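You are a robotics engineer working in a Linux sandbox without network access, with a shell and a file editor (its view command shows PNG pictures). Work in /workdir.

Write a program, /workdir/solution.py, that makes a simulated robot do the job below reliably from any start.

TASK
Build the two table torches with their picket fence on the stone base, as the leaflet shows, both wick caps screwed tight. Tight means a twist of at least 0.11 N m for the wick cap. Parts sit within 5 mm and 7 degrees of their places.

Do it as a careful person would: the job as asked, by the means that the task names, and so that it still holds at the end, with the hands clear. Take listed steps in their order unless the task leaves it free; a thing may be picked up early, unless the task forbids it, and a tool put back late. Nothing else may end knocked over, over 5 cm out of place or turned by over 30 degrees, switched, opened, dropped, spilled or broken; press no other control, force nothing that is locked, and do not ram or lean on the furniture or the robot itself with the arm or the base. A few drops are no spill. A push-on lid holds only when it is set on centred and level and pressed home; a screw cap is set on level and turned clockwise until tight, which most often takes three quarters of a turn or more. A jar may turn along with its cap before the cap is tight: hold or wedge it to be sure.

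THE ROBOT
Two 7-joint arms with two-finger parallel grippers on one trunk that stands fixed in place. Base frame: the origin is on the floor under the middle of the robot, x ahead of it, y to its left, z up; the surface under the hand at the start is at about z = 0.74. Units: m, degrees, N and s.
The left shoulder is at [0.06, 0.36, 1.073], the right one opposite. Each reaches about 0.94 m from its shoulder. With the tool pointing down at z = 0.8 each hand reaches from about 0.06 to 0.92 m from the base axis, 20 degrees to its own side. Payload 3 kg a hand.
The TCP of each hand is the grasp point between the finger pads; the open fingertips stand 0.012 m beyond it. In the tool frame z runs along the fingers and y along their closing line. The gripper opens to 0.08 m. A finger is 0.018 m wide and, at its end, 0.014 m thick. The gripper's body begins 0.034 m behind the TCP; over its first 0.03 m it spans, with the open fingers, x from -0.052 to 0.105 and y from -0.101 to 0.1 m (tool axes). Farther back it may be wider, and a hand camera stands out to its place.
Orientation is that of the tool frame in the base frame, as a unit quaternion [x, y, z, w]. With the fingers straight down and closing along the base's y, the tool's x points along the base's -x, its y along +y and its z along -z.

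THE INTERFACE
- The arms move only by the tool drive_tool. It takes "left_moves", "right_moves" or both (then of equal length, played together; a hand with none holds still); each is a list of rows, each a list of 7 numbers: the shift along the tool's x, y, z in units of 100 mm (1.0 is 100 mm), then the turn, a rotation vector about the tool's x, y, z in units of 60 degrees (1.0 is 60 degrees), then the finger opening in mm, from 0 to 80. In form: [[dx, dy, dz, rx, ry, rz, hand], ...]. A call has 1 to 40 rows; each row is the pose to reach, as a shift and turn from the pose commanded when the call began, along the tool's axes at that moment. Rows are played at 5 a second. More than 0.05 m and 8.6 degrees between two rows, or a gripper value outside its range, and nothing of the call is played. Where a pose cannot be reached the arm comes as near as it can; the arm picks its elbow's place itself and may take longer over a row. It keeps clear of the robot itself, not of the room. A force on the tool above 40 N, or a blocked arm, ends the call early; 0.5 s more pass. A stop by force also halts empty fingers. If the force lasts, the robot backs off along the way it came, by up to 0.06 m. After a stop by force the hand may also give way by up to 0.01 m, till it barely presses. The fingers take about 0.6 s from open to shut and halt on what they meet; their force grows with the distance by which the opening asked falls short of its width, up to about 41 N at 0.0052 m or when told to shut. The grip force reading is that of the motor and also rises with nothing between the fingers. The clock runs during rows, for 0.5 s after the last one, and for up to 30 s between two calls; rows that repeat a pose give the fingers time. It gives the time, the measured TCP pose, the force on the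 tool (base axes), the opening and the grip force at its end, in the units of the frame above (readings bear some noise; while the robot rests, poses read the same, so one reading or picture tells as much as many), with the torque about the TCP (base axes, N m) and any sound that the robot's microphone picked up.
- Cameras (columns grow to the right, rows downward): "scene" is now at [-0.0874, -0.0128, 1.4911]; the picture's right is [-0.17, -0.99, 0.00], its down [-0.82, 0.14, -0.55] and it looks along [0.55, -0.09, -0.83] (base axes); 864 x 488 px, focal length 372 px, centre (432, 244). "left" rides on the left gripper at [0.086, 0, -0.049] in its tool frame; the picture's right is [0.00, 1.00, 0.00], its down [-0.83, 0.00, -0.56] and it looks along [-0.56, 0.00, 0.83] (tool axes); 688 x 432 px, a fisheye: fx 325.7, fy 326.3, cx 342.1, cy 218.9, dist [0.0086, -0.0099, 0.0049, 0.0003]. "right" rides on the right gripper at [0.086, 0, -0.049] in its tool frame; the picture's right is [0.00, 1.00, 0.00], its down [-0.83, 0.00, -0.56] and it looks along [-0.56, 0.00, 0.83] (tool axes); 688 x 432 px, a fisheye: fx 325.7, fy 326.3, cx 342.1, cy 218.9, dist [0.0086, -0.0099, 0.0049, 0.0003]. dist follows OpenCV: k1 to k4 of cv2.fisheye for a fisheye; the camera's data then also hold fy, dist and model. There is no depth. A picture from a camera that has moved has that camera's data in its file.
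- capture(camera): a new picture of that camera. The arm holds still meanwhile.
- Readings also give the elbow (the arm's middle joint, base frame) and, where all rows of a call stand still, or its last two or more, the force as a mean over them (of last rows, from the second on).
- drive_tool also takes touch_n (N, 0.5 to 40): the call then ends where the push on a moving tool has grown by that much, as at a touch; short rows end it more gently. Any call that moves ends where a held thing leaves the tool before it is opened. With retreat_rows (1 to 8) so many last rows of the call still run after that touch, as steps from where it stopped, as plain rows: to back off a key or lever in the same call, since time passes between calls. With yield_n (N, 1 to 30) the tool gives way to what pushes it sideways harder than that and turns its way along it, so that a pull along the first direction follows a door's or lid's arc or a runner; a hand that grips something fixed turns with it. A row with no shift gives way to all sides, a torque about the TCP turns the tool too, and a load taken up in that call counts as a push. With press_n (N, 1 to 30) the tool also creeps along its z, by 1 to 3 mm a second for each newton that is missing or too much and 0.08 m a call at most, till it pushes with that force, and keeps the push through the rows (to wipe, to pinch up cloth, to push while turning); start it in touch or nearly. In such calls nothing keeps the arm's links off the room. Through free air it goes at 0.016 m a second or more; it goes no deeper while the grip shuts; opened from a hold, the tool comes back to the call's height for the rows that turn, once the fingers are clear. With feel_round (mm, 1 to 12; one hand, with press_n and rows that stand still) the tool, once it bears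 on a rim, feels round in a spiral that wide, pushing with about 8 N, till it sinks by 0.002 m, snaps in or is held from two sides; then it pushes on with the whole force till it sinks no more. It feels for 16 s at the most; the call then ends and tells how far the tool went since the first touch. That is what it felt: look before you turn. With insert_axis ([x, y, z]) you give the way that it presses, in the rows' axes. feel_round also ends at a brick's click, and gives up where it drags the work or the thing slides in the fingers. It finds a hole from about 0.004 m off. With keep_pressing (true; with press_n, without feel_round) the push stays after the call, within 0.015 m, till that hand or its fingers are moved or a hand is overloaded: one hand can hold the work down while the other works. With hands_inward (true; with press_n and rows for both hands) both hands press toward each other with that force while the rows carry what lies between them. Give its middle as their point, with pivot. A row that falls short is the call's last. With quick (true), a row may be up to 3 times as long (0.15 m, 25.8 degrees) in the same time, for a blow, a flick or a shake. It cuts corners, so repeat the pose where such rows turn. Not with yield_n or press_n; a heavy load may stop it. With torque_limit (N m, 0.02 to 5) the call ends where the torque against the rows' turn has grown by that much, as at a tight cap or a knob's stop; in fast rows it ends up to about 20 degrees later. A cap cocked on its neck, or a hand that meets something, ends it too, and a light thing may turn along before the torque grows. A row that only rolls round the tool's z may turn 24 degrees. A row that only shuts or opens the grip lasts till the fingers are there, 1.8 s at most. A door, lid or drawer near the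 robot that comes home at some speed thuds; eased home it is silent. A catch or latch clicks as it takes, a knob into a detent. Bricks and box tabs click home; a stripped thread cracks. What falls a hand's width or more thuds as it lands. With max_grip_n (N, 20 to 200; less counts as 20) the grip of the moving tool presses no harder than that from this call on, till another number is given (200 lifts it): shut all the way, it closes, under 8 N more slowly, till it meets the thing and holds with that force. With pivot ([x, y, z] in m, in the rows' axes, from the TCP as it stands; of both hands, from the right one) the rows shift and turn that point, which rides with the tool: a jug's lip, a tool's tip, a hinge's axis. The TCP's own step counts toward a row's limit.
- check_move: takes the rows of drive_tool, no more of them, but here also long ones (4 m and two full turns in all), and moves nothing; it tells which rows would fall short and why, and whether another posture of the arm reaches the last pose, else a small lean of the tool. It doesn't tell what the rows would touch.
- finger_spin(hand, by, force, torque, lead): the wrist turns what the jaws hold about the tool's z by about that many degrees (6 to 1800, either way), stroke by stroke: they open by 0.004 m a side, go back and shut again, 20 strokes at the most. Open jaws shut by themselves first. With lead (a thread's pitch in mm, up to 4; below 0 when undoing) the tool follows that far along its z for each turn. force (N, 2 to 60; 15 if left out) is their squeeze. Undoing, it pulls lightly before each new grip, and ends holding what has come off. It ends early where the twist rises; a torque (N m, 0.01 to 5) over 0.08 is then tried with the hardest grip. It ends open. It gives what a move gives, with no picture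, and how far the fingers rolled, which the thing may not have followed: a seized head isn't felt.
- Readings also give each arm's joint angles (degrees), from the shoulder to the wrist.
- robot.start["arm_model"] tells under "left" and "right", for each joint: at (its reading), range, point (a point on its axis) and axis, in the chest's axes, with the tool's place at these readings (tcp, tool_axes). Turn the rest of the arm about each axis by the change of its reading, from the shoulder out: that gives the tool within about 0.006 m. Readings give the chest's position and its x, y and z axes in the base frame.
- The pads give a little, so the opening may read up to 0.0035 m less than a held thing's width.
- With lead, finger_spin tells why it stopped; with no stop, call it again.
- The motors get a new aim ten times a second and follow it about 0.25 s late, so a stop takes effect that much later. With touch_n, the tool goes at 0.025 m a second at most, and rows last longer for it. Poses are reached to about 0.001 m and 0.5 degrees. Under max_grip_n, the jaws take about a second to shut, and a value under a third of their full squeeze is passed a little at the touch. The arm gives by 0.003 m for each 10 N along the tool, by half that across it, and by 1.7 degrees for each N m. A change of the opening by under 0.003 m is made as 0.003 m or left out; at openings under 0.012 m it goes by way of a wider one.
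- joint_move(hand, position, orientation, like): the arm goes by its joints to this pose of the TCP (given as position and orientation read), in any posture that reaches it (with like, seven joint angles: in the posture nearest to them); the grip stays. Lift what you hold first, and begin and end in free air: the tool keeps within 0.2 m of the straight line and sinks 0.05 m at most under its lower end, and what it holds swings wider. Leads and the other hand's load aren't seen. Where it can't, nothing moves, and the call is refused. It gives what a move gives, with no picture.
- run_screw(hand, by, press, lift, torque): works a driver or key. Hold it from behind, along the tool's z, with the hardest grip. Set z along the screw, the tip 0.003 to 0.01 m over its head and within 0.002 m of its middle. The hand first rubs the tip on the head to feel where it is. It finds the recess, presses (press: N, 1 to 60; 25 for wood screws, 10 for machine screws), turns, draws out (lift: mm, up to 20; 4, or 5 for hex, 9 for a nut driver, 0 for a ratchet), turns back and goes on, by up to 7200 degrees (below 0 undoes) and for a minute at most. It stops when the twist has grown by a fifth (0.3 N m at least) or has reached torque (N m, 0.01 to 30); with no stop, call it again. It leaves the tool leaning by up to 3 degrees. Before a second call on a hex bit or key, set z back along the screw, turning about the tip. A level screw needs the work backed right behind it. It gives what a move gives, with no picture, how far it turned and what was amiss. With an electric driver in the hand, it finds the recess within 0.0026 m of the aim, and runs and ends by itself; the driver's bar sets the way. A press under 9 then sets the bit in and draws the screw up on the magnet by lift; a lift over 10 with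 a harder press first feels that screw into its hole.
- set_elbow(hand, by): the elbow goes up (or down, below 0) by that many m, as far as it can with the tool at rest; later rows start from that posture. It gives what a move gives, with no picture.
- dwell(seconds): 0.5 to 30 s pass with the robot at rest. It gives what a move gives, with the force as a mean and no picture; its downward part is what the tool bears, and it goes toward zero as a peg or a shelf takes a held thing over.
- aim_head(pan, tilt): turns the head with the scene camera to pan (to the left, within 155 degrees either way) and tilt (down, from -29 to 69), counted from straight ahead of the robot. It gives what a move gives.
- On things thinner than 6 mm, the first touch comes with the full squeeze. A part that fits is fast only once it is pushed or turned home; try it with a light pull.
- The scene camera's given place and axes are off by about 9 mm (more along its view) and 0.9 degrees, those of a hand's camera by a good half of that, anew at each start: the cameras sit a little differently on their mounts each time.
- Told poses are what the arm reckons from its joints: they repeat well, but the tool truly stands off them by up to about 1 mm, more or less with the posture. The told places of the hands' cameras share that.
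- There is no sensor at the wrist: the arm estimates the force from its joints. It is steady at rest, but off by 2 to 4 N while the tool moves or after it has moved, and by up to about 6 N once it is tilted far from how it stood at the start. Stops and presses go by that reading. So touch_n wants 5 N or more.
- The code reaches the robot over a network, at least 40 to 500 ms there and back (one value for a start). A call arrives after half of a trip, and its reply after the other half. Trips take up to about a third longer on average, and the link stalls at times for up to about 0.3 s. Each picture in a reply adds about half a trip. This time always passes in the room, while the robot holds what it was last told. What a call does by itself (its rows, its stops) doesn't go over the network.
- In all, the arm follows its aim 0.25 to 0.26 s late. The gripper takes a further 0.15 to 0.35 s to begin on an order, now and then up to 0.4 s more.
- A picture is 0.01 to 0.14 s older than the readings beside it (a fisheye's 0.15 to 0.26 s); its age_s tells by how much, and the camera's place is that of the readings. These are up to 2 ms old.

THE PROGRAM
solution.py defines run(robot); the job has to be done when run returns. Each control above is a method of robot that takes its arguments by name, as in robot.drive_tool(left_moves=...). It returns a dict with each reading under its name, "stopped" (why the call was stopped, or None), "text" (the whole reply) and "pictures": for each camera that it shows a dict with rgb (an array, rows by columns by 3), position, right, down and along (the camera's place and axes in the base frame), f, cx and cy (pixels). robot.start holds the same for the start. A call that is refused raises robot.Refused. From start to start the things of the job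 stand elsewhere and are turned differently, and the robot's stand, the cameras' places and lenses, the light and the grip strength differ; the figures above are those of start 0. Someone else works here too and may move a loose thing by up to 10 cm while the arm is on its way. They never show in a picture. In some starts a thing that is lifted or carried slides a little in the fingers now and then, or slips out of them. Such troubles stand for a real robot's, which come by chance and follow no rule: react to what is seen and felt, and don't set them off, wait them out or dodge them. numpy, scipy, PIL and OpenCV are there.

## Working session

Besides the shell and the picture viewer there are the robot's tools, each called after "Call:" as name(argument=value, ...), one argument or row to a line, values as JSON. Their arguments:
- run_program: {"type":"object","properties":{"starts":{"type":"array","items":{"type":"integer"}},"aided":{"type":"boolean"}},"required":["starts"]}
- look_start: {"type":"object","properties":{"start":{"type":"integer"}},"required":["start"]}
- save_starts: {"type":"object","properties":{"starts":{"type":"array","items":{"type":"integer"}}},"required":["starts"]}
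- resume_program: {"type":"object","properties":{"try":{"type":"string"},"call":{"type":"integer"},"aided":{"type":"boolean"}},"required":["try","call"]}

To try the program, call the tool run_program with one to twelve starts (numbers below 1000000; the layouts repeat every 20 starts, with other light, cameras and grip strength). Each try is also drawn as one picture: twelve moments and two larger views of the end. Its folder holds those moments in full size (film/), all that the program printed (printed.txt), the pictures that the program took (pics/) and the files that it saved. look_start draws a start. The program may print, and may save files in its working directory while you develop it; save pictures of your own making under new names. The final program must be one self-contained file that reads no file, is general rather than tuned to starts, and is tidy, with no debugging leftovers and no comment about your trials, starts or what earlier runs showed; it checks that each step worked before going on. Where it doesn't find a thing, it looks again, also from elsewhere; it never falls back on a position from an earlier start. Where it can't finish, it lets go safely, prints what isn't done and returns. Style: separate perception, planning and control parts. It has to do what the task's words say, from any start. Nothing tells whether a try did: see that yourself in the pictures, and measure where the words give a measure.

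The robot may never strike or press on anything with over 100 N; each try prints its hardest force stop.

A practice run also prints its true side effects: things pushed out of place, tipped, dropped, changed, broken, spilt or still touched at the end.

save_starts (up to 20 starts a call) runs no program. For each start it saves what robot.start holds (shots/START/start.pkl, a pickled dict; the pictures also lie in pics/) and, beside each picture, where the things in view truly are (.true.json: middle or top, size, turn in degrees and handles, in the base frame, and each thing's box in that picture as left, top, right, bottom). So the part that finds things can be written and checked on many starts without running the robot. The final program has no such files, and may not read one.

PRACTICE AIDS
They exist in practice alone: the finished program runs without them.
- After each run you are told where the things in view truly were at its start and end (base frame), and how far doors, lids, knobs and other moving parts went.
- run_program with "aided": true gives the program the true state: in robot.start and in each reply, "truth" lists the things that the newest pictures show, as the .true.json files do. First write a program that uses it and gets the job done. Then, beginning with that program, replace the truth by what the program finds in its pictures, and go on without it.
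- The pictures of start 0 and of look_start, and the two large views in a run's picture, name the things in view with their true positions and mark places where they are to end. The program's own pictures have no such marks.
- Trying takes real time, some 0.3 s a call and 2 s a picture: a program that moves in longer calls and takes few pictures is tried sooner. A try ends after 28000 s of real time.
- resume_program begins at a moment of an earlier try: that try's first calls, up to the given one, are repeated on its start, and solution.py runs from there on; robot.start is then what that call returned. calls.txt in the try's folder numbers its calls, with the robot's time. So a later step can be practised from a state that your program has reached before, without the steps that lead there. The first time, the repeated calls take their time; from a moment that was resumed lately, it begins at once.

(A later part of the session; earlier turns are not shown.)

```bash
cd /workdir; cat src/30* src/35* src/40* src/50*
```

```text
# ======================================================================== perception


# Bounds on log(R/G), log(G/B) and log(G), each counted from the table's own colour.
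COLOURS = {
    "table": ((-0.15, 0.17), (-0.045, 0.11), (-1.6, 0.7)),
    "sand": ((0.22, 0.38), (-0.02, 0.17), (-0.85, 1.0)),
    "white": ((0.07, 0.28), (-0.24, -0.02), (-0.65, 1.2)),
    "bamboo": ((0.27, 0.50), (0.18, 0.60), (-1.0, 0.6)),
    "wicker": ((0.25, 0.53), (-0.08, 0.42), (-3.5, -0.35)),
    "black": ((0.05, 0.30), (-0.28, -0.04), (-2.5, -0.7)),
    "copper": ((0.36, 0.85), (0.05, 0.70), (-1.3, 0.7)),
    "orange": ((0.90, 2.00), (-0.05, 0.70), (-1.8, 0.4)),
}
BIT = {name: 1 << i for i, name in enumerate(COLOURS)}
FINGER_ROW = 305


class View:
    """One picture, with the place and lens of its camera."""

    def __init__(self, picture, tool=None, hiders=()):
        self.rgb = np.ascontiguousarray(picture["rgb"], np.uint8)
        self.told = np.eye(4)
        self.told[:3, :3] = np.array([picture["right"], picture["down"], picture["along"]]).T
        self.told[:3, 3] = picture["position"]
        self.focal = np.array([picture["f"], picture.get("fy", picture["f"])])
        self.centre = np.array([picture["cx"], picture["cy"]])
        self.fisheye = picture.get("dist")
        self.tool, self.hiders = tool, list(hiders)
        self.correct(np.zeros(6))

    @cached_property
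    def smooth(self):
        return cv2.GaussianBlur(self.rgb.astype(np.float32), (0, 0), 0.6)

    @cached_property
    def colours(self):
        """For each pixel, the bits of the colours that it may have."""
        red, green, blue = cv2.split(np.log(cv2.GaussianBlur(self.rgb.astype(np.float32), (0, 0), 1) + 6))
        tones = cv2.merge([red - green, green - blue, green])
        table = (tones[..., 0] < -0.12) & (tones[..., 1] > 0.06)
        if table.any():
            tones -= np.median(tones[table], axis=0)
        bits = sum(cv2.inRange(tones, *np.transpose(bounds)) & BIT[name] for name, bounds in COLOURS.items())
        bits[self.rgb[..., 0] > 248] = BIT["sand"] | BIT["white"] | BIT["copper"] | BIT["bamboo"]
        return bits

    def colours_at(self, points):
        """The colour bits at the points, and which of the points are in clear view."""
        pixels = self.project(points)
        shown = self.shows(pixels)
        columns, rows = np.moveaxis(np.rint(pixels * shown[..., None]).astype(int), -1, 0)
        bits = self.colours[rows, columns] * shown
        if self.tool is not None:
            bits[rows >= FINGER_ROW] &= BIT["table"]
            shown &= (rows < FINGER_ROW) | (bits > 0)
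        return bits, shown

    def correct(self, mount):
        """Takes the camera to sit on its mount by this shift and turn (rad) otherwise than told."""
        self.frame = self.told @ nudge(mount)
        self.eye = self.frame[:3, 3]

    def project(self, points):
        """Pixels of points in the base frame; far outside the picture for points behind it."""
        seen = (points - self.eye.astype(points.dtype)) @ self.frame[:3, :3].astype(points.dtype)
        across, depth = seen[..., :2], seen[..., 2]
        if self.fisheye is None:
            scale = 1 / np.maximum(depth, 1e-4)
        else:
            radius = np.hypot(across[..., 0], across[..., 1]) + 1e-9
            angle = np.arctan2(radius, depth)
            scale = angle * np.polyval([*self.fisheye[::-1], 1], np.minimum(angle**2, 2)) / radius
        return (across * scale[..., None] * self.focal + self.centre).astype(points.dtype)

    def shows(self, pixels, border=2):
        size = np.array(self.rgb.shape[1::-1])
        inside = ((pixels >= border) & (pixels < size - 1 - border)).all(axis=-1)
        if self.fisheye is not None:
            inside &= length((pixels - self.centre) / self.focal) < 1.05
        return inside

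    def edge_strength(self, pixels, normals, reach):
        """How sharply the colour changes at each half pixel along the normals."""
        steps = np.arange(-2 * reach - 2, 2 * reach + 3) / 2
        spots = pixels[:, None] + steps[:, None] * normals[:, None]
        along = normals[:, None, ::-1] * [1, -1]
        colour = sum(sample(self.smooth, spots + k * along) for k in (-1, 0, 1)) / 3
        change = length(colour[:, 4:] - colour[:, :-4])
        level = length(colour[:, 4:] + colour[:, :-4]) / 2
        return change / np.sqrt(level + 30) * self.shows(spots[:, 2:-2])


def sample(image, pixels):
    return cv2.remap(image, pixels.astype(np.float32), None, cv2.INTER_LINEAR)


@dataclass
class Fit:
    frame: np.ndarray
    support: float
    mount: np.ndarray


def edge_rows(shape, frame, view, hiders, axes):
    """The shape's outline in a view: pixels, normals, and how far they move along the normals
    as the thing is nudged in the frame of the axes (6 columns) or the camera in its own (6 more)."""
    points, directions = shape.outline(apply(np.linalg.inv(frame), view.eye))
    world = apply(frame, points)
    pixels = view.project(world)
    tangents = view.project(apply(frame, points + 1e-4 * directions)) - pixels
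    broadside = length(tangents) * length(world - view.eye) / (1e-4 * view.focal[0])
    keep = view.shows(pixels) & (np.diff(np.floor(np.cumsum(broadside)), prepend=0) > 0)
    for other, place in [*hiders, *view.hiders]:
        back = np.linalg.inv(place)
        keep &= ~other.hides(apply(back, view.eye), apply(back, world), skin=-0.001)
    world, pixels, tangents = world[keep], pixels[keep], tangents[keep]
    normals = tangents[:, ::-1] * [1, -1] / length(tangents)[:, None]
    slope = np.stack([((view.project(world + 1e-5 * axis) - pixels) * normals).sum(axis=1) / 1e-5
                      for axis in np.eye(3)], axis=1)
    columns = [np.c_[slope @ f[:3, :3], np.cross(world - f[:3, 3], slope) @ f[:3, :3]]
               for f in (axes, view.frame)]
    return pixels, normals, np.c_[columns[0], -columns[1]]


def vote(strength, slopes, slack):
    """Of many trial nudges, the one that lays the outline on the most edges."""
    reach = strength.shape[1] // 2
    score = cv2.GaussianBlur(np.minimum(strength, 2.5), (0, 1), 2.0)
    rows = np.arange(len(score))
    random = np.random.default_rng(0)
    best = np.zeros(len(slack))
    for spread in (1.0, 0.4, 0.15):
        trials = best + random.normal(size=(500, len(slack))) * slack * spread
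        trials[0] = best
        moves = np.clip(np.rint(2 * trials @ slopes.T).astype(int), -reach, reach) + reach
        unlikely = 0.01 * ((trials / np.maximum(slack, 1e-9)) ** 2).sum(axis=1)
        best = trials[(score[rows, moves].mean(axis=1) - unlikely).argmax()]
    return best


def nearest_edges(strength, spread):
    """For each row the offset in pixels of the strong edge near its middle, and its strength."""
    offsets = (np.arange(strength.shape[1]) - strength.shape[1] // 2) / 2
    left, middle, right = strength[:, :-2], strength[:, 1:-1], strength[:, 2:]
    peaks = np.where((middle >= left) & (middle > right), middle, 0)
    rows = np.arange(len(peaks))
    i = (peaks * np.exp(-0.5 * (offsets[1:-1] / spread) ** 2)).argmax(axis=1)
    left, middle, right = left[rows, i], middle[rows, i], right[rows, i]
    between = (right - left) / np.maximum(2 * (2 * middle - left - right), 1e-6)
    return offsets[1:-1][i] + np.clip(between, -0.5, 0.5) / 2, peaks[rows, i]


def fit_outline(shape, frame, views, slack, hiders=(), in_hand=False, mount_slack=(0,) * 6):
    """Moves the shape from a guessed frame until its outline lies on the edges in the views.

    slack tells how far off the guess may be: shifts along and turns about the shape's own axes.
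    With in_hand the frame and the slack count from the tool. With mount_slack the camera is fitted too.
    """
    def moved(by):
        return nudge(by) @ frame if in_hand else frame @ nudge(by)

    slack = np.r_[slack, mount_slack] * np.tile([1, 1, 1, *[np.pi / 180] * 3], 2)
    change, support = np.zeros(12), 0.0
    for spread in (None, 2.5, 1.5, 1.0, 1.0):
        now = moved(change[:6])
        rows = []
        for view in views:
            if any(mount_slack):
                view.correct(change[6:])
            at, axes = (view.tool @ now, view.tool) if in_hand else (now, now)
            rows.append(edge_rows(shape, at, view, hiders, axes))
        slopes = np.concatenate([row[2] for row in rows])
        if len(slopes) < 20:
            return Fit(frame, 0.0, np.zeros(6))
        reach = 6 if spread else int(np.clip(3 * length(slopes * slack).max(), 6, 60))
        strength = np.concatenate([view.edge_strength(*row[:2], reach)
                                   for view, row in zip(views, rows) if len(row[0])])
        if spread is None:
            change = vote(strength, slopes, slack)
            continue
        offsets, peaks = nearest_edges(strength, 1.5 * spread)
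        step, scaled = np.zeros(12), slopes * slack
        for _ in range(5):
            misses = offsets - slopes @ step
            weights = np.minimum(peaks, 1.5) / (1 + (1.5 * misses / spread) ** 2) ** 2 / 6
            pull = scaled.T @ (weights * offsets) - change / np.maximum(slack, 1e-9)
            step = slack * np.linalg.solve(scaled.T * weights @ scaled + np.eye(12), pull)
        change = change + step
        support = np.mean((np.abs(misses) < 0.9 + 0.0003 * length(slopes[:, :3])) & (peaks > 0.5))
    return Fit(moved(change[:6]), support, change[6:])


def locate(shape, frame, views, slacks, hiders=(), in_hand=False):
    """The fit within the first slack, or within a further one if that is distinctly better."""
    best = None
    for slack in slacks:
        fit = fit_outline(shape, frame, views, slack, hiders, in_hand)
        if best is None or fit.support > best.support + 0.08:
            best = fit
        if best.support > 0.9:
            break
    return best


CELL = 0.005
LEVEL = 0.01
LOW_LEVELS = 4
PARASOL_RIM = TABLE + 0.28


class Volume:
    """What colours the views show for each cell of a box of space over the table."""

    def __init__(self, views, middle, reach, height):
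        xs, ys = (np.arange(c - r, c + r, CELL, dtype=np.float32) for c, r in zip(middle, reach))
        self.ground = np.stack(np.meshgrid(xs, ys, indexing="ij"), axis=-1)
        self.heights = np.arange(LEVEL / 2, height, LEVEL)
        self.bits = np.zeros((len(views), len(self.heights), len(xs), len(ys)), np.uint8)
        self.seen = np.zeros(self.bits.shape[1:], np.uint8)
        for k, height in enumerate(self.heights):
            points = np.dstack([self.ground, np.full(self.seen[k].shape, TABLE + height, np.float32)])
            for i, view in enumerate(views):
                self.bits[i, k], shown = view.colours_at(points)
                self.seen[k] += shown

    def count(self, colour):
        return (self.bits & BIT[colour] > 0).sum(axis=0, dtype=np.uint8)

    def share(self, colour):
        return self.count(colour) / np.maximum(self.seen, 1).astype(np.float32)

    def table(self):
        """Which cells lie over the table."""
        green = cv2.morphologyEx(np.uint8(self.share("table")[0] > 0.5), cv2.MORPH_OPEN, np.ones((5, 5), np.uint8))
        mask = np.zeros_like(green)
        if green.any():
            cv2.fillConvexPoly(mask, cv2.convexHull(cv2.findNonZero(green)), 1)
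        return mask > 0

    def matches(self, shape, yaws, foot=0.0, count=4):
        """The frames at which the shape is most filled with its colour and has the table around it."""
        contrast = self.share(shape.colour) - self.share("table")
        radius = length(shape.corners[:, :2]).max()
        half = int(radius / CELL) + 4
        steps = np.arange(-half, half + 1) * CELL
        levels = np.flatnonzero(self.heights < foot + shape.height + 0.015)
        z, x, y = np.meshgrid(self.heights[levels] - foot, steps, steps, indexing="ij")
        distance = shape.distance(np.c_[x.ravel(), y.ravel(), z.ravel()]).reshape(x.shape)
        inside = np.clip(0.5 - distance / CELL, 0, 1)
        around = (distance > 0.005) & (distance < 0.016)
        weights = inside / inside.sum() - 0.8 * around / around.sum()
        scores = np.zeros((len(yaws), *self.ground.shape[:2]), np.float32)
        for score, yaw in zip(scores, yaws):
            turn = cv2.getRotationMatrix2D((half, half), float(yaw), 1)
            for k in levels:
                score += cv2.filter2D(contrast[k], -1, cv2.warpAffine(weights[k], turn, weights[k].shape))
        scores[:, ~self.table()] = -1
        found = []
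        for _ in range(count):
            i, *cell = np.unravel_index(scores.argmax(), scores.shape)
            place = self.ground[tuple(cell)]
            found.append((float(scores.max()), placed([*place, TABLE + foot], yaws[i])))
            alike = np.abs(wrapped(np.asarray(yaws) - yaws[i])) < 45
            scores[alike[:, None, None] & (length(self.ground - place) < 0.035)] = -1
        return found

    def clutter(self):
        """Points on whatever stands on the table: where no view sees through to the table's top.

        Thin columns are left out: they are gaps between things into which no view reached.
        """
        solid = np.logical_and.accumulate(self.count("table") == 0, axis=0)
        solid &= np.logical_or.accumulate(binary_erosion(self.table(), iterations=3)) & (self.seen[0] >= 2)
        solid = solid[:, ::2, ::2]
        solid[LOW_LEVELS:] = binary_opening(solid[LOW_LEVELS:], np.ones((1, 5, 5)))
        k, i, j = np.nonzero(solid & ~binary_erosion(solid, border_value=1))
        return np.c_[self.ground[2 * i, 2 * j], TABLE + self.heights[k]]


def parasol_points(views):
    """Points on the rim of the parasol that reaches over the table, and on its canopy."""
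    xs, ys = np.meshgrid(np.arange(0.3, 1.4, CELL), np.arange(-0.7, 0.9, CELL))
    plane = np.dstack([xs, ys, np.full(xs.shape, PARASOL_RIM)])
    orange = sum(view.colours_at(plane)[0] & BIT["orange"] > 0 for view in views)
    inner = cv2.morphologyEx(np.uint8(orange > 0), cv2.MORPH_OPEN, np.ones((9, 9), np.uint8)) > 0
    if not inner.any():
        return np.zeros((0, 3))
    corners = plane[inner][ConvexHull(plane[inner][:, :2]).vertices]
    rim, directions = trace(corners, 0.012)
    return np.concatenate([rim + rise * (np.cross(UP, directions) + UP) for rise in (0, 0.02, 0.04, 0.06)])


LEAST_SUPPORT = 0.5
STONE_YAWS = np.arange(-40, 41, 10)
# How far a thing is likely to be, and how far it may be, from where it is thought to be:
# shifts along and turns about x, y and z.
KNOWN_STONE = ((0.003, 0.003, 0, 0, 0, 1),)
SPOTTED_STONE = ((0.006, 0.006, 0, 0, 0, 4),)
STANDING = ((0.004, 0.004, 0, 0, 0, 3), (0.012, 0.012, 0, 0, 0, 8))
BUILT = ((0.0015, 0.0015, 0.0005, 1, 1, 0.5), (0.004, 0.004, 0.001, 3, 3, 1))
PLACED = ((0.0015, 0.0015, 0.002, 1.5, 1.5, 0.5), (0.003, 0.003, 0.005, 8, 8, 2))
HELD = ((0.0015, 0.0012, 0.0006, 1, 2, 0.5), (0.003, 0.0012, 0.006, 1, 6, 0.5))
MOUNT_SLACK = (0.004, 0.004, 0.005, 0.4, 0.4, 0.4)


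class World:
    """Where things are, as far as the pictures have shown."""

    def __init__(self):
        self.stone, self.middle = None, None
        self.built, self.loose = {}, []
        self.room, self.sides, self.table = None, None, None

    def others(self, *left_out):
        return [thing for thing in (self.stone, *self.built.values(), *self.loose) if thing not in left_out]

    def seat(self, kind, y):
        return self.stone.frame @ placed((0, y, kind.seat))

    def bearers(self, kind, y):
        """The parts on which a part of this kind goes."""
        return [thing for (other, at), thing in self.built.items()
                if other is GOES_ON.get(kind) and (at == y or not kind.round)]

    def mouth(self, kind, y):
        """The frame at which a part begins to go onto its seat."""
        tops = np.array([apply(thing.frame, thing.shape.height * UP) for thing in self.bearers(kind, y)])
        if len(tops) == 0:
            return self.stone.frame @ placed((0, y, kind.entry))
        across = (tops[0] - tops[-1]) * np.sign(tops[0, 1] - tops[-1, 1])
        return placed([*tops.mean(axis=0)[:2], TABLE + kind.entry], np.degrees(np.arctan2(-across[0], across[1])))

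    def sits(self, thing, y):
        """Whether a part is upright and all the way down on its seat."""
        kind = thing.kind
        beside = length(thing.place[:2] - self.mouth(kind, y)[:2, 3])
        above = thing.place[2] - TABLE - kind.seat
        return beside < 0.004 and above < min(0.004, 0.6 * (kind.entry - kind.seat)) and lean_of(thing.frame) < 6

    def measure(self, thing, views, slacks):
        """Corrects a thing's frame by the views; tells whether they show it there."""
        hiders = [(other.shape, other.frame) for other in self.others(thing)
                  if length(other.place[:2] - thing.place[:2]) < 0.25]
        fit = locate(thing.shape, thing.frame, views, np.multiply(slacks, [1] * 5 + [not thing.kind.round]), hiders)
        if fit.support >= LEAST_SUPPORT:
            self.shift(thing, fit.frame)
        return fit.support >= LEAST_SUPPORT

    def shift(self, thing, frame):
        if thing is self.stone:
            for part in self.built.values():
                part.frame = frame @ np.linalg.inv(thing.frame) @ part.frame
        thing.frame = frame

    def spot_stone(self, views):
        """Takes the stone to be at the likeliest place; tells whether anything there is like it."""
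        middle, reach = ((0.62, 0), (0.35, 0.35)) if self.middle is None else (self.middle, (0.26, 0.35))
        score, frame = Volume(views, middle, reach, 0.06).matches(STONE.shape, STONE_YAWS, count=1)[0]
        if score < 0.5:
            return False
        self.stone = self.stone or Thing(STONE, frame)
        self.shift(self.stone, frame)
        return True

    def find_stone(self, views):
        return (self.measure(self.stone, views, KNOWN_STONE)
                or self.spot_stone(views) and self.measure(self.stone, views, SPOTTED_STONE))

    def calibrate(self, views):
        """How a hand's camera sits on its mount, from its views of the stone from several sides."""
        fit = fit_outline(STONE.shape, self.stone.frame, views, (0.005, 0.005, 0.0005, 0.05, 0.05, 2),
                          mount_slack=MOUNT_SLACK)
        if fit.support < LEAST_SUPPORT:
            raise Trouble("the stone is not seen clearly")
        for view in views:
            view.correct(fit.mount)
        self.shift(self.stone, placed([*fit.frame[:2, 3], TABLE], yaw_of(fit.frame)))
        return fit.mount

    def missing(self, kind):
        return PARTS[kind] - sum(kind in (thing.kind, thing.kind.upright) for thing in self.others())

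    def find_parts(self, views):
        """Looks for the parts that are not known to be built in or to stand about."""
        volume = Volume(views, self.middle, (0.26, 0.6), 0.17)
        for part in filter(self.missing, PARTS):
            matches = []
            for kind in [part, *(kind for kind in FALLEN if kind.upright is part)]:
                yaws = [0] if kind.round else np.arange(-180, 180, 7.5)
                matches += [(score - 0.1 * (kind is not part), Thing(kind, frame))
                            for score, frame in volume.matches(kind.shape, yaws, kind.stands, count=5)]
            for _, thing in sorted(matches, key=lambda match: -match[0])[:8]:
                free = self.apart(thing.place[None], self.others())[0] > 0.008
                if self.missing(part) and free and self.measure(thing, views, STANDING):
                    self.loose.append(thing)

    def map_room(self, views, scenes):
        """Notes the table and everything over it that is not part of the job."""
        volume = Volume(views, self.middle + (0.04, 0), (0.3, 0.68), 0.28)
        clutter = volume.clutter()
        points = np.r_[clutter[self.apart(clutter, self.others()) > 0.012], parasol_points(scenes)]
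        self.room = np.c_[points, np.full(len(points), 0.003)]
        self.table = volume.ground[binary_erosion(volume.table(), iterations=10)]
        across = volume.ground[volume.table()][:, 1]
        self.sides = (across.min(), across.max())

    @staticmethod
    def apart(points, things):
        """How far the points are from the things, as seen from above."""
        return KDTree(np.concatenate([thing.balls()[:, :2] for thing in things])).query(points[:, :2])[0]
```

```bash
cd /workdir; cat src/60* src/70*; cat build.sh; cat dev/t_up.py; cat dev/x_top.py
```

```text
# ======================================================================== planning

DOWN = np.diag([-1.0, 1.0, -1.0])
STEP, TURN = 0.047, 8.2
JOINT_MARGIN = 8


@dataclass(frozen=True, eq=False)
class Stance:
    """A pose of the tool. The camera looks toward yaw, and pitch tips the fingers that way."""
    place: np.ndarray
    yaw: float = 0.0
    pitch: float = 0.0

    @cached_property
    def frame(self):
        frame = placed(self.place, self.yaw)
        frame[:3, :3] = frame[:3, :3] @ Rotation.from_euler("y", -self.pitch, degrees=True).as_matrix() @ DOWN
        return frame

    @staticmethod
    def of(frame, near):
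        """The stance of a tool's frame, with its yaw counted to lie near the given one."""
        yaw = near + wrapped(np.degrees(np.arctan2(-frame[0, 1], frame[1, 1])) - near)
        ahead, _, up = placed((0, 0, 0), -yaw)[:3, :3] @ frame[:3, 2]
        return Stance(frame[:3, 3].copy(), yaw, np.degrees(np.arctan2(ahead, -up)))

    def at(self, height):
        return replace(self, place=np.r_[self.place[:2], height])

    def raised(self, rise):
        return self.at(self.place[2] + rise)


def glide(start, end, step=STEP, turn=TURN):
    """Frames on the straight way from one frame to another, without the first."""
    shift = end[:3, 3] - start[:3, 3]
    twist = Rotation.from_matrix(start[:3, :3].T @ end[:3, :3]).as_rotvec()
    count = int(np.ceil(max(length(shift) / step, np.degrees(length(twist)) / turn, 1e-6)))
    shares = np.arange(1, count + 1)[:, None] / count
    frames = np.tile(start, (count, 1, 1))
    frames[:, :3, 3] += shares * shift
    frames[:, :3, :3] = start[:3, :3] @ Rotation.from_rotvec(shares * twist).as_matrix()
    return list(frames)


def route(stances, start=None, step=STEP):
    """Frames on the way through the stances, turning the way their yaws count."""
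    frames = [stances[0].frame if start is None else start]
    for a, b in zip(stances, stances[1:]):
        legs = max(1, int(np.ceil(abs(b.yaw - a.yaw) / 90)))
        for share in np.arange(1, legs + 1) / legs:
            mix = [x + share * (y - x) for x, y in ((a.place, b.place), (a.yaw, b.yaw), (a.pitch, b.pitch))]
            frames += glide(frames[-1], Stance(*mix).frame, step)
    return frames[1:]


def hand_boxes(opening, fingers=True):
    """The hand as boxes in the tool's frame: pairs of a frame and half sizes."""
    spans = [((-0.033, 0.033), (-0.102, 0.102), (-0.130, -0.034)),
             ((-0.052, 0.000), (-0.018, 0.018), (-0.105, -0.034)),
             ((-0.046, 0.046), (-0.085, 0.085), (-0.160, -0.100)),
             ((0.000, 0.110), (-0.023, 0.023), (-0.115, -0.063))]
    for side in (-1, 1) if fingers else ():
        inner = side * opening / 2
        spans += [((-0.009, 0.009), (inner, inner + side * 0.016), (-0.012, 0.0135)),
                  ((-0.011, 0.011), (inner, inner + side * 0.028), (-0.036, -0.012))]
    camera = nudge(np.array([0.0925, 0, -0.0585, 0, np.radians(-34), 0]))
    return [(placed(np.mean(span, axis=1)), np.ptp(span, axis=1) / 2) for span in spans] + [
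        (camera, np.array([0.022, 0.022, 0.012]))]


class Kinematics:
    """One arm's joints, and how they follow the tool: by the least change at each step."""

    def __init__(self, start, hand):
        model = start["arm_model"][hand]
        chest, origin = np.array(start["chest axes"]).T, np.array(start["chest position"])
        self.rest, self.range = np.array(model["at"]), np.array(model["range"])
        self.points = np.array(model["point"]) @ chest.T + origin
        self.axes = np.array(model["axis"]) @ chest.T
        self.axes /= length(self.axes)[:, None]
        self.crosses = np.cross(np.eye(3), self.axes[:, None])
        self.tool = placed(chest @ model["tcp"] + origin)
        self.tool[:3, :3] = Rotation.from_matrix(chest @ np.array(model["tool_axes"]).T).as_matrix()

    def forward(self, joints):
        """The tool's frame, and a point and the axis of each joint."""
        angles = np.radians(joints - self.rest)[:, None, None]
        turns = np.eye(3) + np.sin(angles) * self.crosses + (1 - np.cos(angles)) * self.crosses @ self.crosses
        links = np.tile(np.eye(4), (7, 1, 1))
        links[:, :3, :3] = turns
        links[:, :3, 3] = self.points - np.einsum("nij,nj->ni", turns, self.points)
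        for i in range(1, 7):
            links[i] = links[i - 1] @ links[i]
        points = np.einsum("nij,nj->ni", links[:, :3, :3], self.points) + links[:, :3, 3]
        return links[6] @ self.tool, points, np.einsum("nij,nj->ni", links[:, :3, :3], self.axes)

    def follow(self, joints, frames):
        """The joints at each of the frames, or None where the arm would not get there."""
        postures, (low, high) = [], self.range.T
        for frame in frames:
            free = np.ones((7, 1))
            for _ in range(5):
                tool, points, axes = self.forward(joints)
                turn = frame[:3, :3] @ tool[:3, :3].T
                miss = np.r_[frame[:3, 3] - tool[:3, 3], (turn - turn.T)[[2, 0, 1], [1, 2, 0]] / 2]
                if length(miss) < 0.002:
                    break
                rates = free * np.c_[np.cross(axes, tool[:3, 3] - points), axes]
                joints = joints + np.degrees(rates @ np.linalg.solve(rates.T @ rates + 1e-5 * np.eye(6), miss))
                if not low[6] <= joints[6] <= high[6]:
                    joints[6], free[6] = np.clip(joints[6], low[6], high[6]), 0
            if length(miss) >= 0.002 or self.room(joints)[:6].min() < JOINT_MARGIN or joints[3] < 45:
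                return None
            postures.append(joints)
        return postures

    def room(self, joints):
        return np.minimum(joints - self.range[:, 0], self.range[:, 1] - joints)

    def reaches(self, frame):
        """A quick test that the pose is not too far from the shoulder."""
        along = frame[:3, 2]
        flange = frame[:3, 3] - 0.207 * along - self.points[0]
        return np.hypot(flange @ along, length(np.cross(flange, along)) - 0.088) < 0.71

    def body(self, joints):
        """The tool's frame, and the arm from the elbow to the flange as balls (x, y, z, radius)."""
        tool, points, axes = self.forward(joints)
        elbow, wrist = points[3], points[4]
        balls = [np.r_[elbow + share * (wrist - elbow), radius]
                 for share, radius in ((0.3, 0.08), (0.55, 0.085), (0.8, 0.08), (1, 0.06))]
        for side in (-1, 1):
            balls += [np.r_[elbow + side * 0.06 * axes[3], 0.06], np.r_[wrist + side * 0.08 * axes[5], 0.05]]
        balls += [np.r_[apply(tool, (0, 0, -back)), 0.048] for back in (0.17, 0.21, 0.25)]
        return tool, np.array(balls)


class Obstacles:
    """What the robot keeps clear of: balls (x, y, z, radius), the table and the walls at its sides."""

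    def __init__(self, balls, sides):
        self.balls, self.sides = balls, sides
        self.high = balls[balls[:, 2] + balls[:, 3] > TABLE + 0.12]

    def from_hand(self, frame, boxes):
        near = self.balls[length(self.balls[:, :3] - frame[:3, 3]) - self.balls[:, 3] < 0.21]
        gaps = [0.1]
        for box, half in boxes:
            box = frame @ box
            extent = np.abs(box[:3, :3]) @ half
            gaps += [box[1, 3] - extent[1] - self.sides[0], self.sides[1] - box[1, 3] - extent[1],
                     (box[2, 3] - extent[2] - TABLE) * (1 if half[0] > 0.02 else 5)]
            if len(near):
                outside = np.abs((near[:, :3] - box[:3, 3]) @ box[:3, :3]) - half
                gaps.append((length(np.maximum(outside, 0)) - near[:, 3]).min())
        return min(gaps)

    def from_arm(self, balls):
        gaps = [(balls[:, 1] - balls[:, 3] - self.sides[0]).min(), (self.sides[1] - balls[:, 1] - balls[:, 3]).min()]
        if len(self.high):
            gaps.append((cdist(balls[:, :3], self.high[:, :3]) - balls[:, 3:] - self.high[:, 3]).min())
        return min(gaps)


# ======================================================================== control

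TOUCH = 6
FULL_GRIP = 200
PARKED_LIKE = np.array([-25.0, -15, 25, 135, 5, 60, 0])


class Arm:
    """Moves one arm, and takes pictures with its camera."""

    def __init__(self, robot, hand):
        self.robot, self.hand, self.reading = robot, hand, robot.start
        self.kinematics = Kinematics(robot.start, hand)
        self.opening, self.mount = self.width, None
        self.park, self.parked = None, None

    @property
    def frame(self):
        frame = placed(self.reading[f"{self.hand}_position"])
        frame[:3, :3] = Rotation.from_quat(self.reading[f"{self.hand}_orientation"]).as_matrix()
        return frame

    @property
    def joints(self):
        return np.array(self.reading[f"{self.hand}_joint angles"])

    @property
    def width(self):
        return self.reading[f"{self.hand}_width"]

    @property
    def stance(self):
        joints = self.joints
        return Stance.of(self.frame, SIDES[self.hand] * (joints[6] - joints[0] - joints[2]))

    def call(self, control, **arguments):
        """Gives an order to the robot; tells why it was stopped, or None."""
        try:
            self.reading = getattr(self.robot, control)(**arguments)
        except self.robot.Refused as refusal:
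            raise Trouble(f"the robot refused {control}: {refusal}") from refusal
        return self.reading["stopped"]

    def row(self, frame):
        step = np.linalg.inv(self.frame) @ frame
        turn = Rotation.from_matrix(step[:3, :3]).as_rotvec(degrees=True)
        return [*(10 * step[:3, 3]).tolist(), *(turn / 60).tolist(), min(80.0, 1000 * self.opening)]

    def drive(self, frames, **options):
        """Takes the tool through the frames and lets it settle; tells why it was stopped, or None."""
        frames = [*frames, frames[-1], frames[-1]]
        while frames:
            frames[:1], rows = glide(self.frame, frames[0]), []
            while frames and len(rows) < 40 and (not rows or length(rows[-1][3:6]) < 2.5):
                last = frames.pop(0)
                rows.append(self.row(last))
            stopped = self.call("drive_tool", **{f"{self.hand}_moves": rows}, **options)
            if stopped:
                return stopped
            if len(glide(self.frame, last, 0.008, 4)) > 1:
                raise Trouble(f"the {self.hand} arm fell short")
        return None

    def move(self, frames, **options):
        stopped = self.drive(frames, **options)
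        if stopped:
            raise Trouble(stopped)

    def fly(self, *stances):
        self.move(route([self.stance, *stances], self.frame))

    def slide(self, frame, step=0.015):
        self.move(glide(self.frame, frame, step, 4))

    def lift(self, rise, step=0.015):
        self.slide(placed(rise * UP) @ self.frame, step)

    def feel(self, *legs):
        """Goes gently along legs, each a frame and a step; tells whether it ended at a touch."""
        frames = [self.frame]
        for frame, step in legs:
            frames += glide(frames[-1], frame, step, 1)
        stopped = self.drive(frames[1:], touch_n=TOUCH)
        if stopped and "as much as was asked" not in stopped:
            raise Trouble(stopped)
        return bool(stopped)

    def set_fingers(self, opening, force=FULL_GRIP):
        self.opening = opening
        self.move([self.frame], max_grip_n=force)

    @property
    def loaded(self):
        return self.opening == 0 and self.width > 0.0018

    def grasp(self, kind):
        """Shuts the fingers on a part of this kind."""
        self.set_fingers(0)
        if not self.loaded or abs(self.width - kind.width) > 0.005:
            raise Trouble(f"the fingers did not close on the {kind.name}")

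    def swing(self, postures):
        """Goes through the postures by the joints."""
        for joints in postures:
            frame = self.kinematics.forward(joints)[0]
            stopped = self.call("joint_move", hand=self.hand, position=frame[:3, 3].tolist(), like=joints.tolist(),
                                orientation=Rotation.from_matrix(frame[:3, :3]).as_quat().tolist())
            if stopped:
                raise Trouble(stopped)

    def set_park(self, stance):
        self.park = stance
        way = glide(self.kinematics.forward(PARKED_LIKE)[0], stance.frame)
        self.parked = self.kinematics.follow(PARKED_LIKE, way)[-1]

    def go_park(self, *via):
        """Goes out of the way, into a posture that keeps the elbow off the wall."""
        self.fly(*via, self.park)
        if np.abs(self.joints - self.parked).max() > 7:
            self.swing([self.parked])

    def look(self):
        picture = self.robot.capture(camera=self.hand)["pictures"][self.hand]
        fingers = [self.frame @ placed((0, 0, 0), yaw) @ placed((0, self.width / 2, 0)) for yaw in (0, 180)]
        view = View(picture, self.frame, [(FINGER_SHAPE, finger) for finger in fingers])
        if self.mount is not None:
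            view.correct(self.mount)
        return view

    def screw(self):
        """Turns a cap down by a stroke; tells whether the twist rose as at a tight cap."""
        self.call("finger_spin", hand=self.hand, by=STROKE, force=20, torque=0.15, lead=2.5)
        self.opening = self.width
        return "twist at the wrist rose" in self.reading["text"]


def look_ahead(robot, head=None):
    """A view of the scene camera, with the head first turned to a pan and tilt if they are given."""
    if head:
        robot.aim_head(pan=head[0], tilt=head[1])
    return View(robot.capture(camera="scene")["pictures"]["scene"])
#!/bin/bash
cd /workdir; if [ "$1" = final ]; then cat src/*.py > solution.py; else cat src/*.py dev/trace.py "$@" > solution.py; fi; python3 -m py_compile solution.py && wc -l solution.py
from t_plan import *
rng=np.random.default_rng(int(sys.argv[1]))
for i in map(int,sys.argv[1:]):
    w,pl=synth(i); c=w.stone.place; w.middle=c[:2]; w.apart=World.apart
    w.table=np.stack(np.meshgrid(np.arange(c[0]-.15,c[0]+.33,CELL),np.arange(c[1]-.52,c[1]+.59,CELL),indexing='ij'),-1).reshape(-1,2)
    for k in FALLEN:
        old=[t for t in w.loose if t.kind is k.upright][rng.integers(2)]; order=list(PARTS); j=order.index(k.upright)
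        others=[w.stone]+[t for t in w.loose if t is not old and order.index(t.kind)>=j]+[Thing(q,w.stone.frame@placed([0,y,q.seat])) for q in order[:j] for y in ((HOLE_Y,-HOLE_Y) if q.round else (0,))]
        for _ in range(50):
            th=Thing(k,placed([*old.place[:2]+rng.normal(size=2)*.035,TABLE],rng.uniform(-180,180)))
            if w.apart(th.balls(),others).min()>.005 and cdist(th.balls()[:,:2],w.room[w.room[:,2]<.8,:2]).min()>.005: break
        t=time.time(); p=pl.stand_up(th,others); how='direct'
        if not p: p=pl.lay_ready(th,others); how='lay %s'%(p and round(yaw_of(p.goal)))
        print(i,k.name,k.tip,(th.place-c)[:2].round(2),round(yaw_of(th.frame)),how,p and '%s y%d p%d -> y%d p%d at %s cost %.1f'%(p.hand,p.grasp.yaw,p.grasp.pitch,p.release.yaw,p.release.pitch,(p.release.place-c)[:2].round(2),p.cost),'%.0fs'%(time.time()-t),flush=True)
def _x(robot):
    job = Job(robot); job.survey(); w = job.world; rng = np.random.default_rng(int(robot.start['left_position'][0] * 1e5))
    for kind in (CANE, BASKET, CANISTER, CAP, CAP):
        try:
            th = [t for t in w.loose if t.kind is kind and not getattr(t, 'done', 0)][0]; th.done = 1
            plan = job.planner.aside(th, w.others(th))
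            if not plan: log('NOPLAN', kind.name); continue
            job.pick(th, plan); arm = job.load.arm; r = plan.release
            tilt = replace(r, pitch=-{CANE: 20, BASKET: 32, CANISTER: 45, CAP: 60}[kind], yaw=r.yaw)
            yaw = -SIDES[arm.hand] * float(rng.uniform(60, 200)); tilt = replace(tilt, yaw=yaw).raised(.075 if kind is CAP else .015)
            arm.fly(tilt.at(TRAVEL_Z), tilt); arm.set_fingers(kind.opening); job.load = None; th.frame = plan.goal; w.loose.append(th)
            arm.lift(.05); job.withdraw(plan)
        except Trouble as e: log('TOPPLE', e); job.clear_hands()
    look_ahead(robot); _json.dump(_S['truth'], open('truth.json', 'w'))
    job.survey(); job.make_room(); job.survey()
_run = _x
```

```bash
cd /workdir; cat dev/t_plan.py dev/t_find.py dev/trace.py; cat dev/lg.sh dev/lr.sh; ls runs | tail -30; ls runs/019_start3
```

```text
from lib import *
from geo import start,truth,stone
from types import SimpleNamespace as NS
LIKE=eval(os.environ.get('LIKE','(-25,-15,25,135,5,60,0)'))
def boxpts(F,sx,sy,h):
    g=np.stack(np.meshgrid(np.linspace(-sx/2,sx/2,int(sx/.01)+1),np.linspace(-sy/2,sy/2,int(sy/.01)+1),np.linspace(0,h,int(h/.01)+1)),-1).reshape(-1,3)
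    g=g[(np.abs(g[:,0])>sx/2-1e-6)|(np.abs(g[:,1])>sy/2-1e-6)|(g[:,2]>h-1e-6)]; return apply(F,g)
def synth(i,shift=(0,0)):
    T={}
    for t in truth(i): t=dict(t); t['centre']=np.array(t['centre'])+[*shift,0]; T.setdefault(t['name'].split()[-1],[]).append(t)
    c=T['stone'][0]['centre']; P=[]; T.setdefault('leaflet',[dict(centre=c+[.32,-.27,0],yaw=-90,size=[.42,.193])])
    for n,h in (('leaflet',.25),('holder',.03)):
        t=T[n][0]; P.append(boxpts(placed([*t['centre'][:2],TABLE],t['yaw']),*t['size'][:2],h))
    P.append(boxpts(placed([c[0]+.15,c[1]+.38,TABLE]),.14,.22,.02)); u=np.random.default_rng(0).normal(size=(1200,3)); P.append(u/length(u)[:,None]*[.06,.095,.07]+[c[0]+.145,c[1]+.38,.80])
    rim,d=trace(np.array([(.105,.7,0),(.116,.314,0),(.2,.2,0),(.568,-.234,0),(.9,.7,0)])+[c[0],c[1],PARASOL_RIM],.012)
    P+=[rim+r*(np.cross(UP,d)+UP) for r in (0,.02,.04,.06)]
    P=np.concatenate(P); P=P[P[:,0]<c[0]+.3]
    w=NS(room=np.c_[P,np.full(len(P),.003)],sides=(c[1]-.555,c[1]+.62),stone=Thing(STONE,true_frame('stone',T['stone'][0])))
    w.loose=[Thing(k,true_frame(k.name,t)) for k in PARTS for t in T.get(k.name,[])]
    st=start(i); K={h:Kinematics(st,h) for h in SIDES}; parked={}
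    for h in SIDES:
        q=np.array(LIKE,float); parked[h]=K[h].follow(q,glide(K[h].forward(q)[0],park_stance(h,c).frame))[-1]
    return w,Planner({h:NS(kinematics=K[h],park=park_stance(h,c),parked=parked[h]) for h in SIDES},w)
if __name__=='__main__':
  for i in map(int,sys.argv[1:]):
    w,pl=synth(i); built=[w.stone]; loose=list(w.loose); print('start',i,w.stone.place[:2],len(loose),pl.parked['right'].round())
    for k in PARTS:
        for th,y in zip(sorted([t for t in loose if t.kind is k],key=lambda t:-t.place[1]),(HOLE_Y,-HOLE_Y) if k.round else (0,)):
            goal=w.stone.frame@placed([0,y,k.seat]); loose.remove(th); t=time.time(); p=pl.transfer(th,goal,built+loose)
            print('  %8s'%k.name,(th.place-w.stone.place)[:2].round(2),'NONE' if p is None else '%5s pitch %3d yaw %4d %4d cost %.2f via %d%d%d'%(p.hand,p.grasp.pitch,p.grasp.yaw,p.release.yaw,p.cost,len(p.to_grasp)>1,len(p.to_release)>1,len(p.to_park)>1),'%.1fs'%(time.time()-t),end='')
            built.append(Thing(k,goal))
            if k is CAP:
                t=time.time(); s=pl.screwing(goal[:3,3],built+loose); print('  screw',s and (s.holder,s.ready.yaw,s.grip.yaw),'%.1fs'%(time.time()-t),end='')
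            print()
# t_find.py run... : first survey of each run, offline
from show import *
from geo import truth
def survey_views(run,k=0):
    M,F=mounts(run); ns=sorted({f['n'] for f in F if f['views']>=10}); n=ns[k]
    C=[int(l.split('[')[1].split()[0]) for l in open(run+'/log.txt') if '  capture' in l]; cnt=max(f['views'] for f in F if f['n']==n)
    V=[getview(run,c,M) for c in [c for c in C if c<=n][-cnt:]]
    for v in V: v.hiders=[(FINGER_SHAPE,v.tool@placed((0,0,0),y)@placed((0,.04,0))) for y in (0,180)]
    return V,[f for f in F if f['n']==n]
if __name__=='__main__':
  for r in sys.argv[1:]:
   for run in glob.glob('/workdir/runs/'+r):
    V,F=survey_views(run); w=World(); w.stone=Thing(STONE,np.array([f for f in F if f['name']=='stone'][-1]['frame'])); w.middle=w.stone.place[:2]
    T=truth(int(run.split('start')[1])%20); sup=[]; _l=locate
    import lib
    def spy(*a,**k):
        f=_l(*a,**k); sup.append(round(float(f.support),2)); return f
    lib.locate=spy; t=time.time(); w.find_parts(V); lib.locate=_l
    print(run[-12:],'%.1fs'%(time.time()-t),sup)
    print('  ',*['%s %s'%(th.kind.name,min(((apply(th.frame,(-.002*(th.kind is FENCE),0,0))-t['centre'])[:2]*1000 for t in T if t['name'].endswith(th.kind.name)),key=length).round().astype(int)) for th in w.loose])


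# ---- development trace
import time as _time, traceback as _tb, json as _json
np.set_printoptions(precision=1, suppress=True, linewidth=200)
_LOG = open('log.txt', 'w'); _S = dict(clock=0, truth=[], n=0)
def log(*a): _print('[%d %.0f]' % (_S['n'], _S['clock']), *a, file=_LOG, flush=True)
_print = print
def print(*a): log('PRINT', *a); _print(*a)
class _Spy:
    def __init__(s, r): s.r = r; s.start = r.start; s.Refused = r.Refused
    def __getattr__(s, name):
        def f(**k):
            _S['n'] += 1
            try: r = getattr(s.r, name)(**k)
            except s.r.Refused as e: log('REFUSED', name, e); raise
            _S['clock'] = r.get('clock', _S['clock'])
            if r.get('truth'): _S['truth'] = r['truth']['things'] if isinstance(r['truth'], dict) else r['truth']
            if name == 'capture': log('  capture', k['camera'])
            return r
        return f
_call = Arm.call
def _c(s, control, **k):
    out = _call(s, control, **k); r = s.reading; h = s.hand; st = s.stance
    extra = [l.split('; the comm')[0] for l in r['text'].split('\n') if not l.startswith(('left_', 'right_', 'left j', 'right j', 'chest', 'head', 'clock', 'pictures', 'hardest', 'stops so', 'truth'))]
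    log('  %s %s%s p=%s yaw %.1f pit %.1f w=%.1f F=%s j=%s' % (h[0], control[:5], ' T' * ('touch_n' in k), st.place * 1000, st.yaw, st.pitch, s.width * 1000, r[h + '_wrist_force'] + ([r[q + '_wrist_torque'][2] for q in SIDES] if abs(st.place[2] - SCREW_Z) < .003 else []), s.joints.round().astype(int).tolist()), *extra)
    return out
Arm.call = _c
def _err(shape, frame):
    name = [k.name + '_f' * bool(k.upright) for k in (STONE, *PARTS, *FALLEN) if k.shape is shape][0]
    c = apply(frame, (-0.002 * (name == 'fence'), 0, shape.height / 2))
    T = [t for t in _S['truth'] if t['name'].split()[-1] == name]
    if not T: return ''
    t = min(T, key=lambda t: length(np.array(t['centre']) - c))
    return 'ERR %s tilt %s' % ((c - t['centre']) * 1000, t.get('tilt'))
_fit = fit_outline
def fit_outline(shape, frame, views, slack, hiders=(), in_hand=False, **k):
    f = _fit(shape, frame, views, slack, hiders, in_hand, **k)
    name = [q.name + ('_%d' % (FALLEN.index(q)) if q.upright else '') for q in (STONE, *PARTS, *FALLEN) if q.shape is shape][0]
    W = views[-1].tool @ f.frame if in_hand else f.frame
    d = f.frame @ np.linalg.inv(frame) if in_hand else np.linalg.inv(frame) @ f.frame
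    log('    fit', name, 'HELD' * in_hand, 'n%d sup %.2f at' % (len(views), f.support), W[:3, 3] * 1000, 'lean %.1f yaw %.1f' % (lean_of(W), yaw_of(W)), 'by', d[:3, 3] * 1000, Rotation.from_matrix(d[:3, :3]).as_rotvec(degrees=True), _err(shape, W), *([f.mount[:3] * 1000, np.degrees(f.mount[3:]).round(2).tolist()] if k else []))
    _FITS.append(dict(n=_S['n'], name=name, frame=W.tolist(), held=bool(in_hand), views=len(views), support=float(f.support), mount=f.mount.tolist()))
    return f
_FITS = []
def _wrap(cls, name, tell):
    g = getattr(cls, name)
    def f(s, *a, **k):
        t = _time.process_time(); out = g(s, *a, **k); log('#', name, tell(s, out, *a), 'cpu %.1f' % (_time.process_time() - t)); return out
    setattr(cls, name, f)
_wrap(Planner, 'transfer', lambda s, p, th, *a: (th.kind.name, (th.place - s.world.stone.place)[:2] * 100, p and '%s pitch %d yaw %d %d cost %.2f via %d%d%d' % (p.hand, p.grasp.pitch, p.grasp.yaw, p.release.yaw, p.cost, len(p.to_grasp) > 1, len(p.to_release) > 1, len(p.to_park) > 1)))
_wrap(Planner, 'screwing', lambda s, p, *a: p and (p.holder, p.ready.yaw))
_wrap(World, 'find_parts', lambda s, o, *a: [(t.kind.name + '_f' * bool(t.kind.upright), ((t.place - s.stone.place)[:2] * 100).round().tolist()) for t in s.loose])
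_wrap(World, 'map_room', lambda s, o, *a: (len(s.room), (np.array(s.sides) - s.middle[1]) * 1000, np.save('room%d.npy' % _S['n'], s.room.astype(np.float32))))
_wrap(Job, 'insert', lambda s, o, *a: (s.load.thing.kind.name, 'foot-seat %.1f' % (1000 * (s.load.foot - s.load.thing.kind.seat))))
_run = run
def run(robot):
    try: _run(_Spy(robot))
    except Exception: log(_tb.format_exc()); raise
    finally: _json.dump(_FITS, open('fits.json', 'w')); log('END cpu %.0f' % _time.process_time())
#!/bin/bash
# lg.sh run [pattern]
grep -E "${2:-PRINT|REFUSED|Traceback|Error|# insert|END|leant}" /workdir/runs/$1/log.txt | sed 's/stopped in row \([0-9]*\) ([a-z]* hand):/stop\1/; s/the force on the tool changed by as much as was asked/touch/; s/  */ /g' | cut -c1-${3:-170}
#!/bin/bash
# lr.sh run from to [keepj] : log lines of calls from..to
awk -v a=$2 -v b=$3 '{n=substr($1,2)+0} n>=a && n<=b' /workdir/runs/$1/log.txt | sed 's/; the commanded.*//; s/stopped in row \([0-9]*\) ([a-z]* hand):/stop\1/; s/the force on the tool changed by as much as was asked/touch/; s/  */ /g; s/ tilt 0//' | { [ -z "$4" ] && sed 's/j=\[[^]]*\]//' || cat; } | uniq | cut -c1-${W:-200}
010_start10
011_start10
012_start10
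013_start0
013_start11
013_start17
013_start18
013_start4
013_start5
013_start7
013_start9
014_start10
015_start10
016_start10
016_start18
016_start3
017_start0
017_start10
017_start18
017_start3
017_start4
017_start5
018_start0
018_start20
018_start3
018_start40
019_start10
019_start27
019_start3
019_start4
calls.txt
film
film.png
fits.json
log.txt
pics
printed.txt
room144.npy
room188.npy
room29.npy
solution.py
truth.json
```

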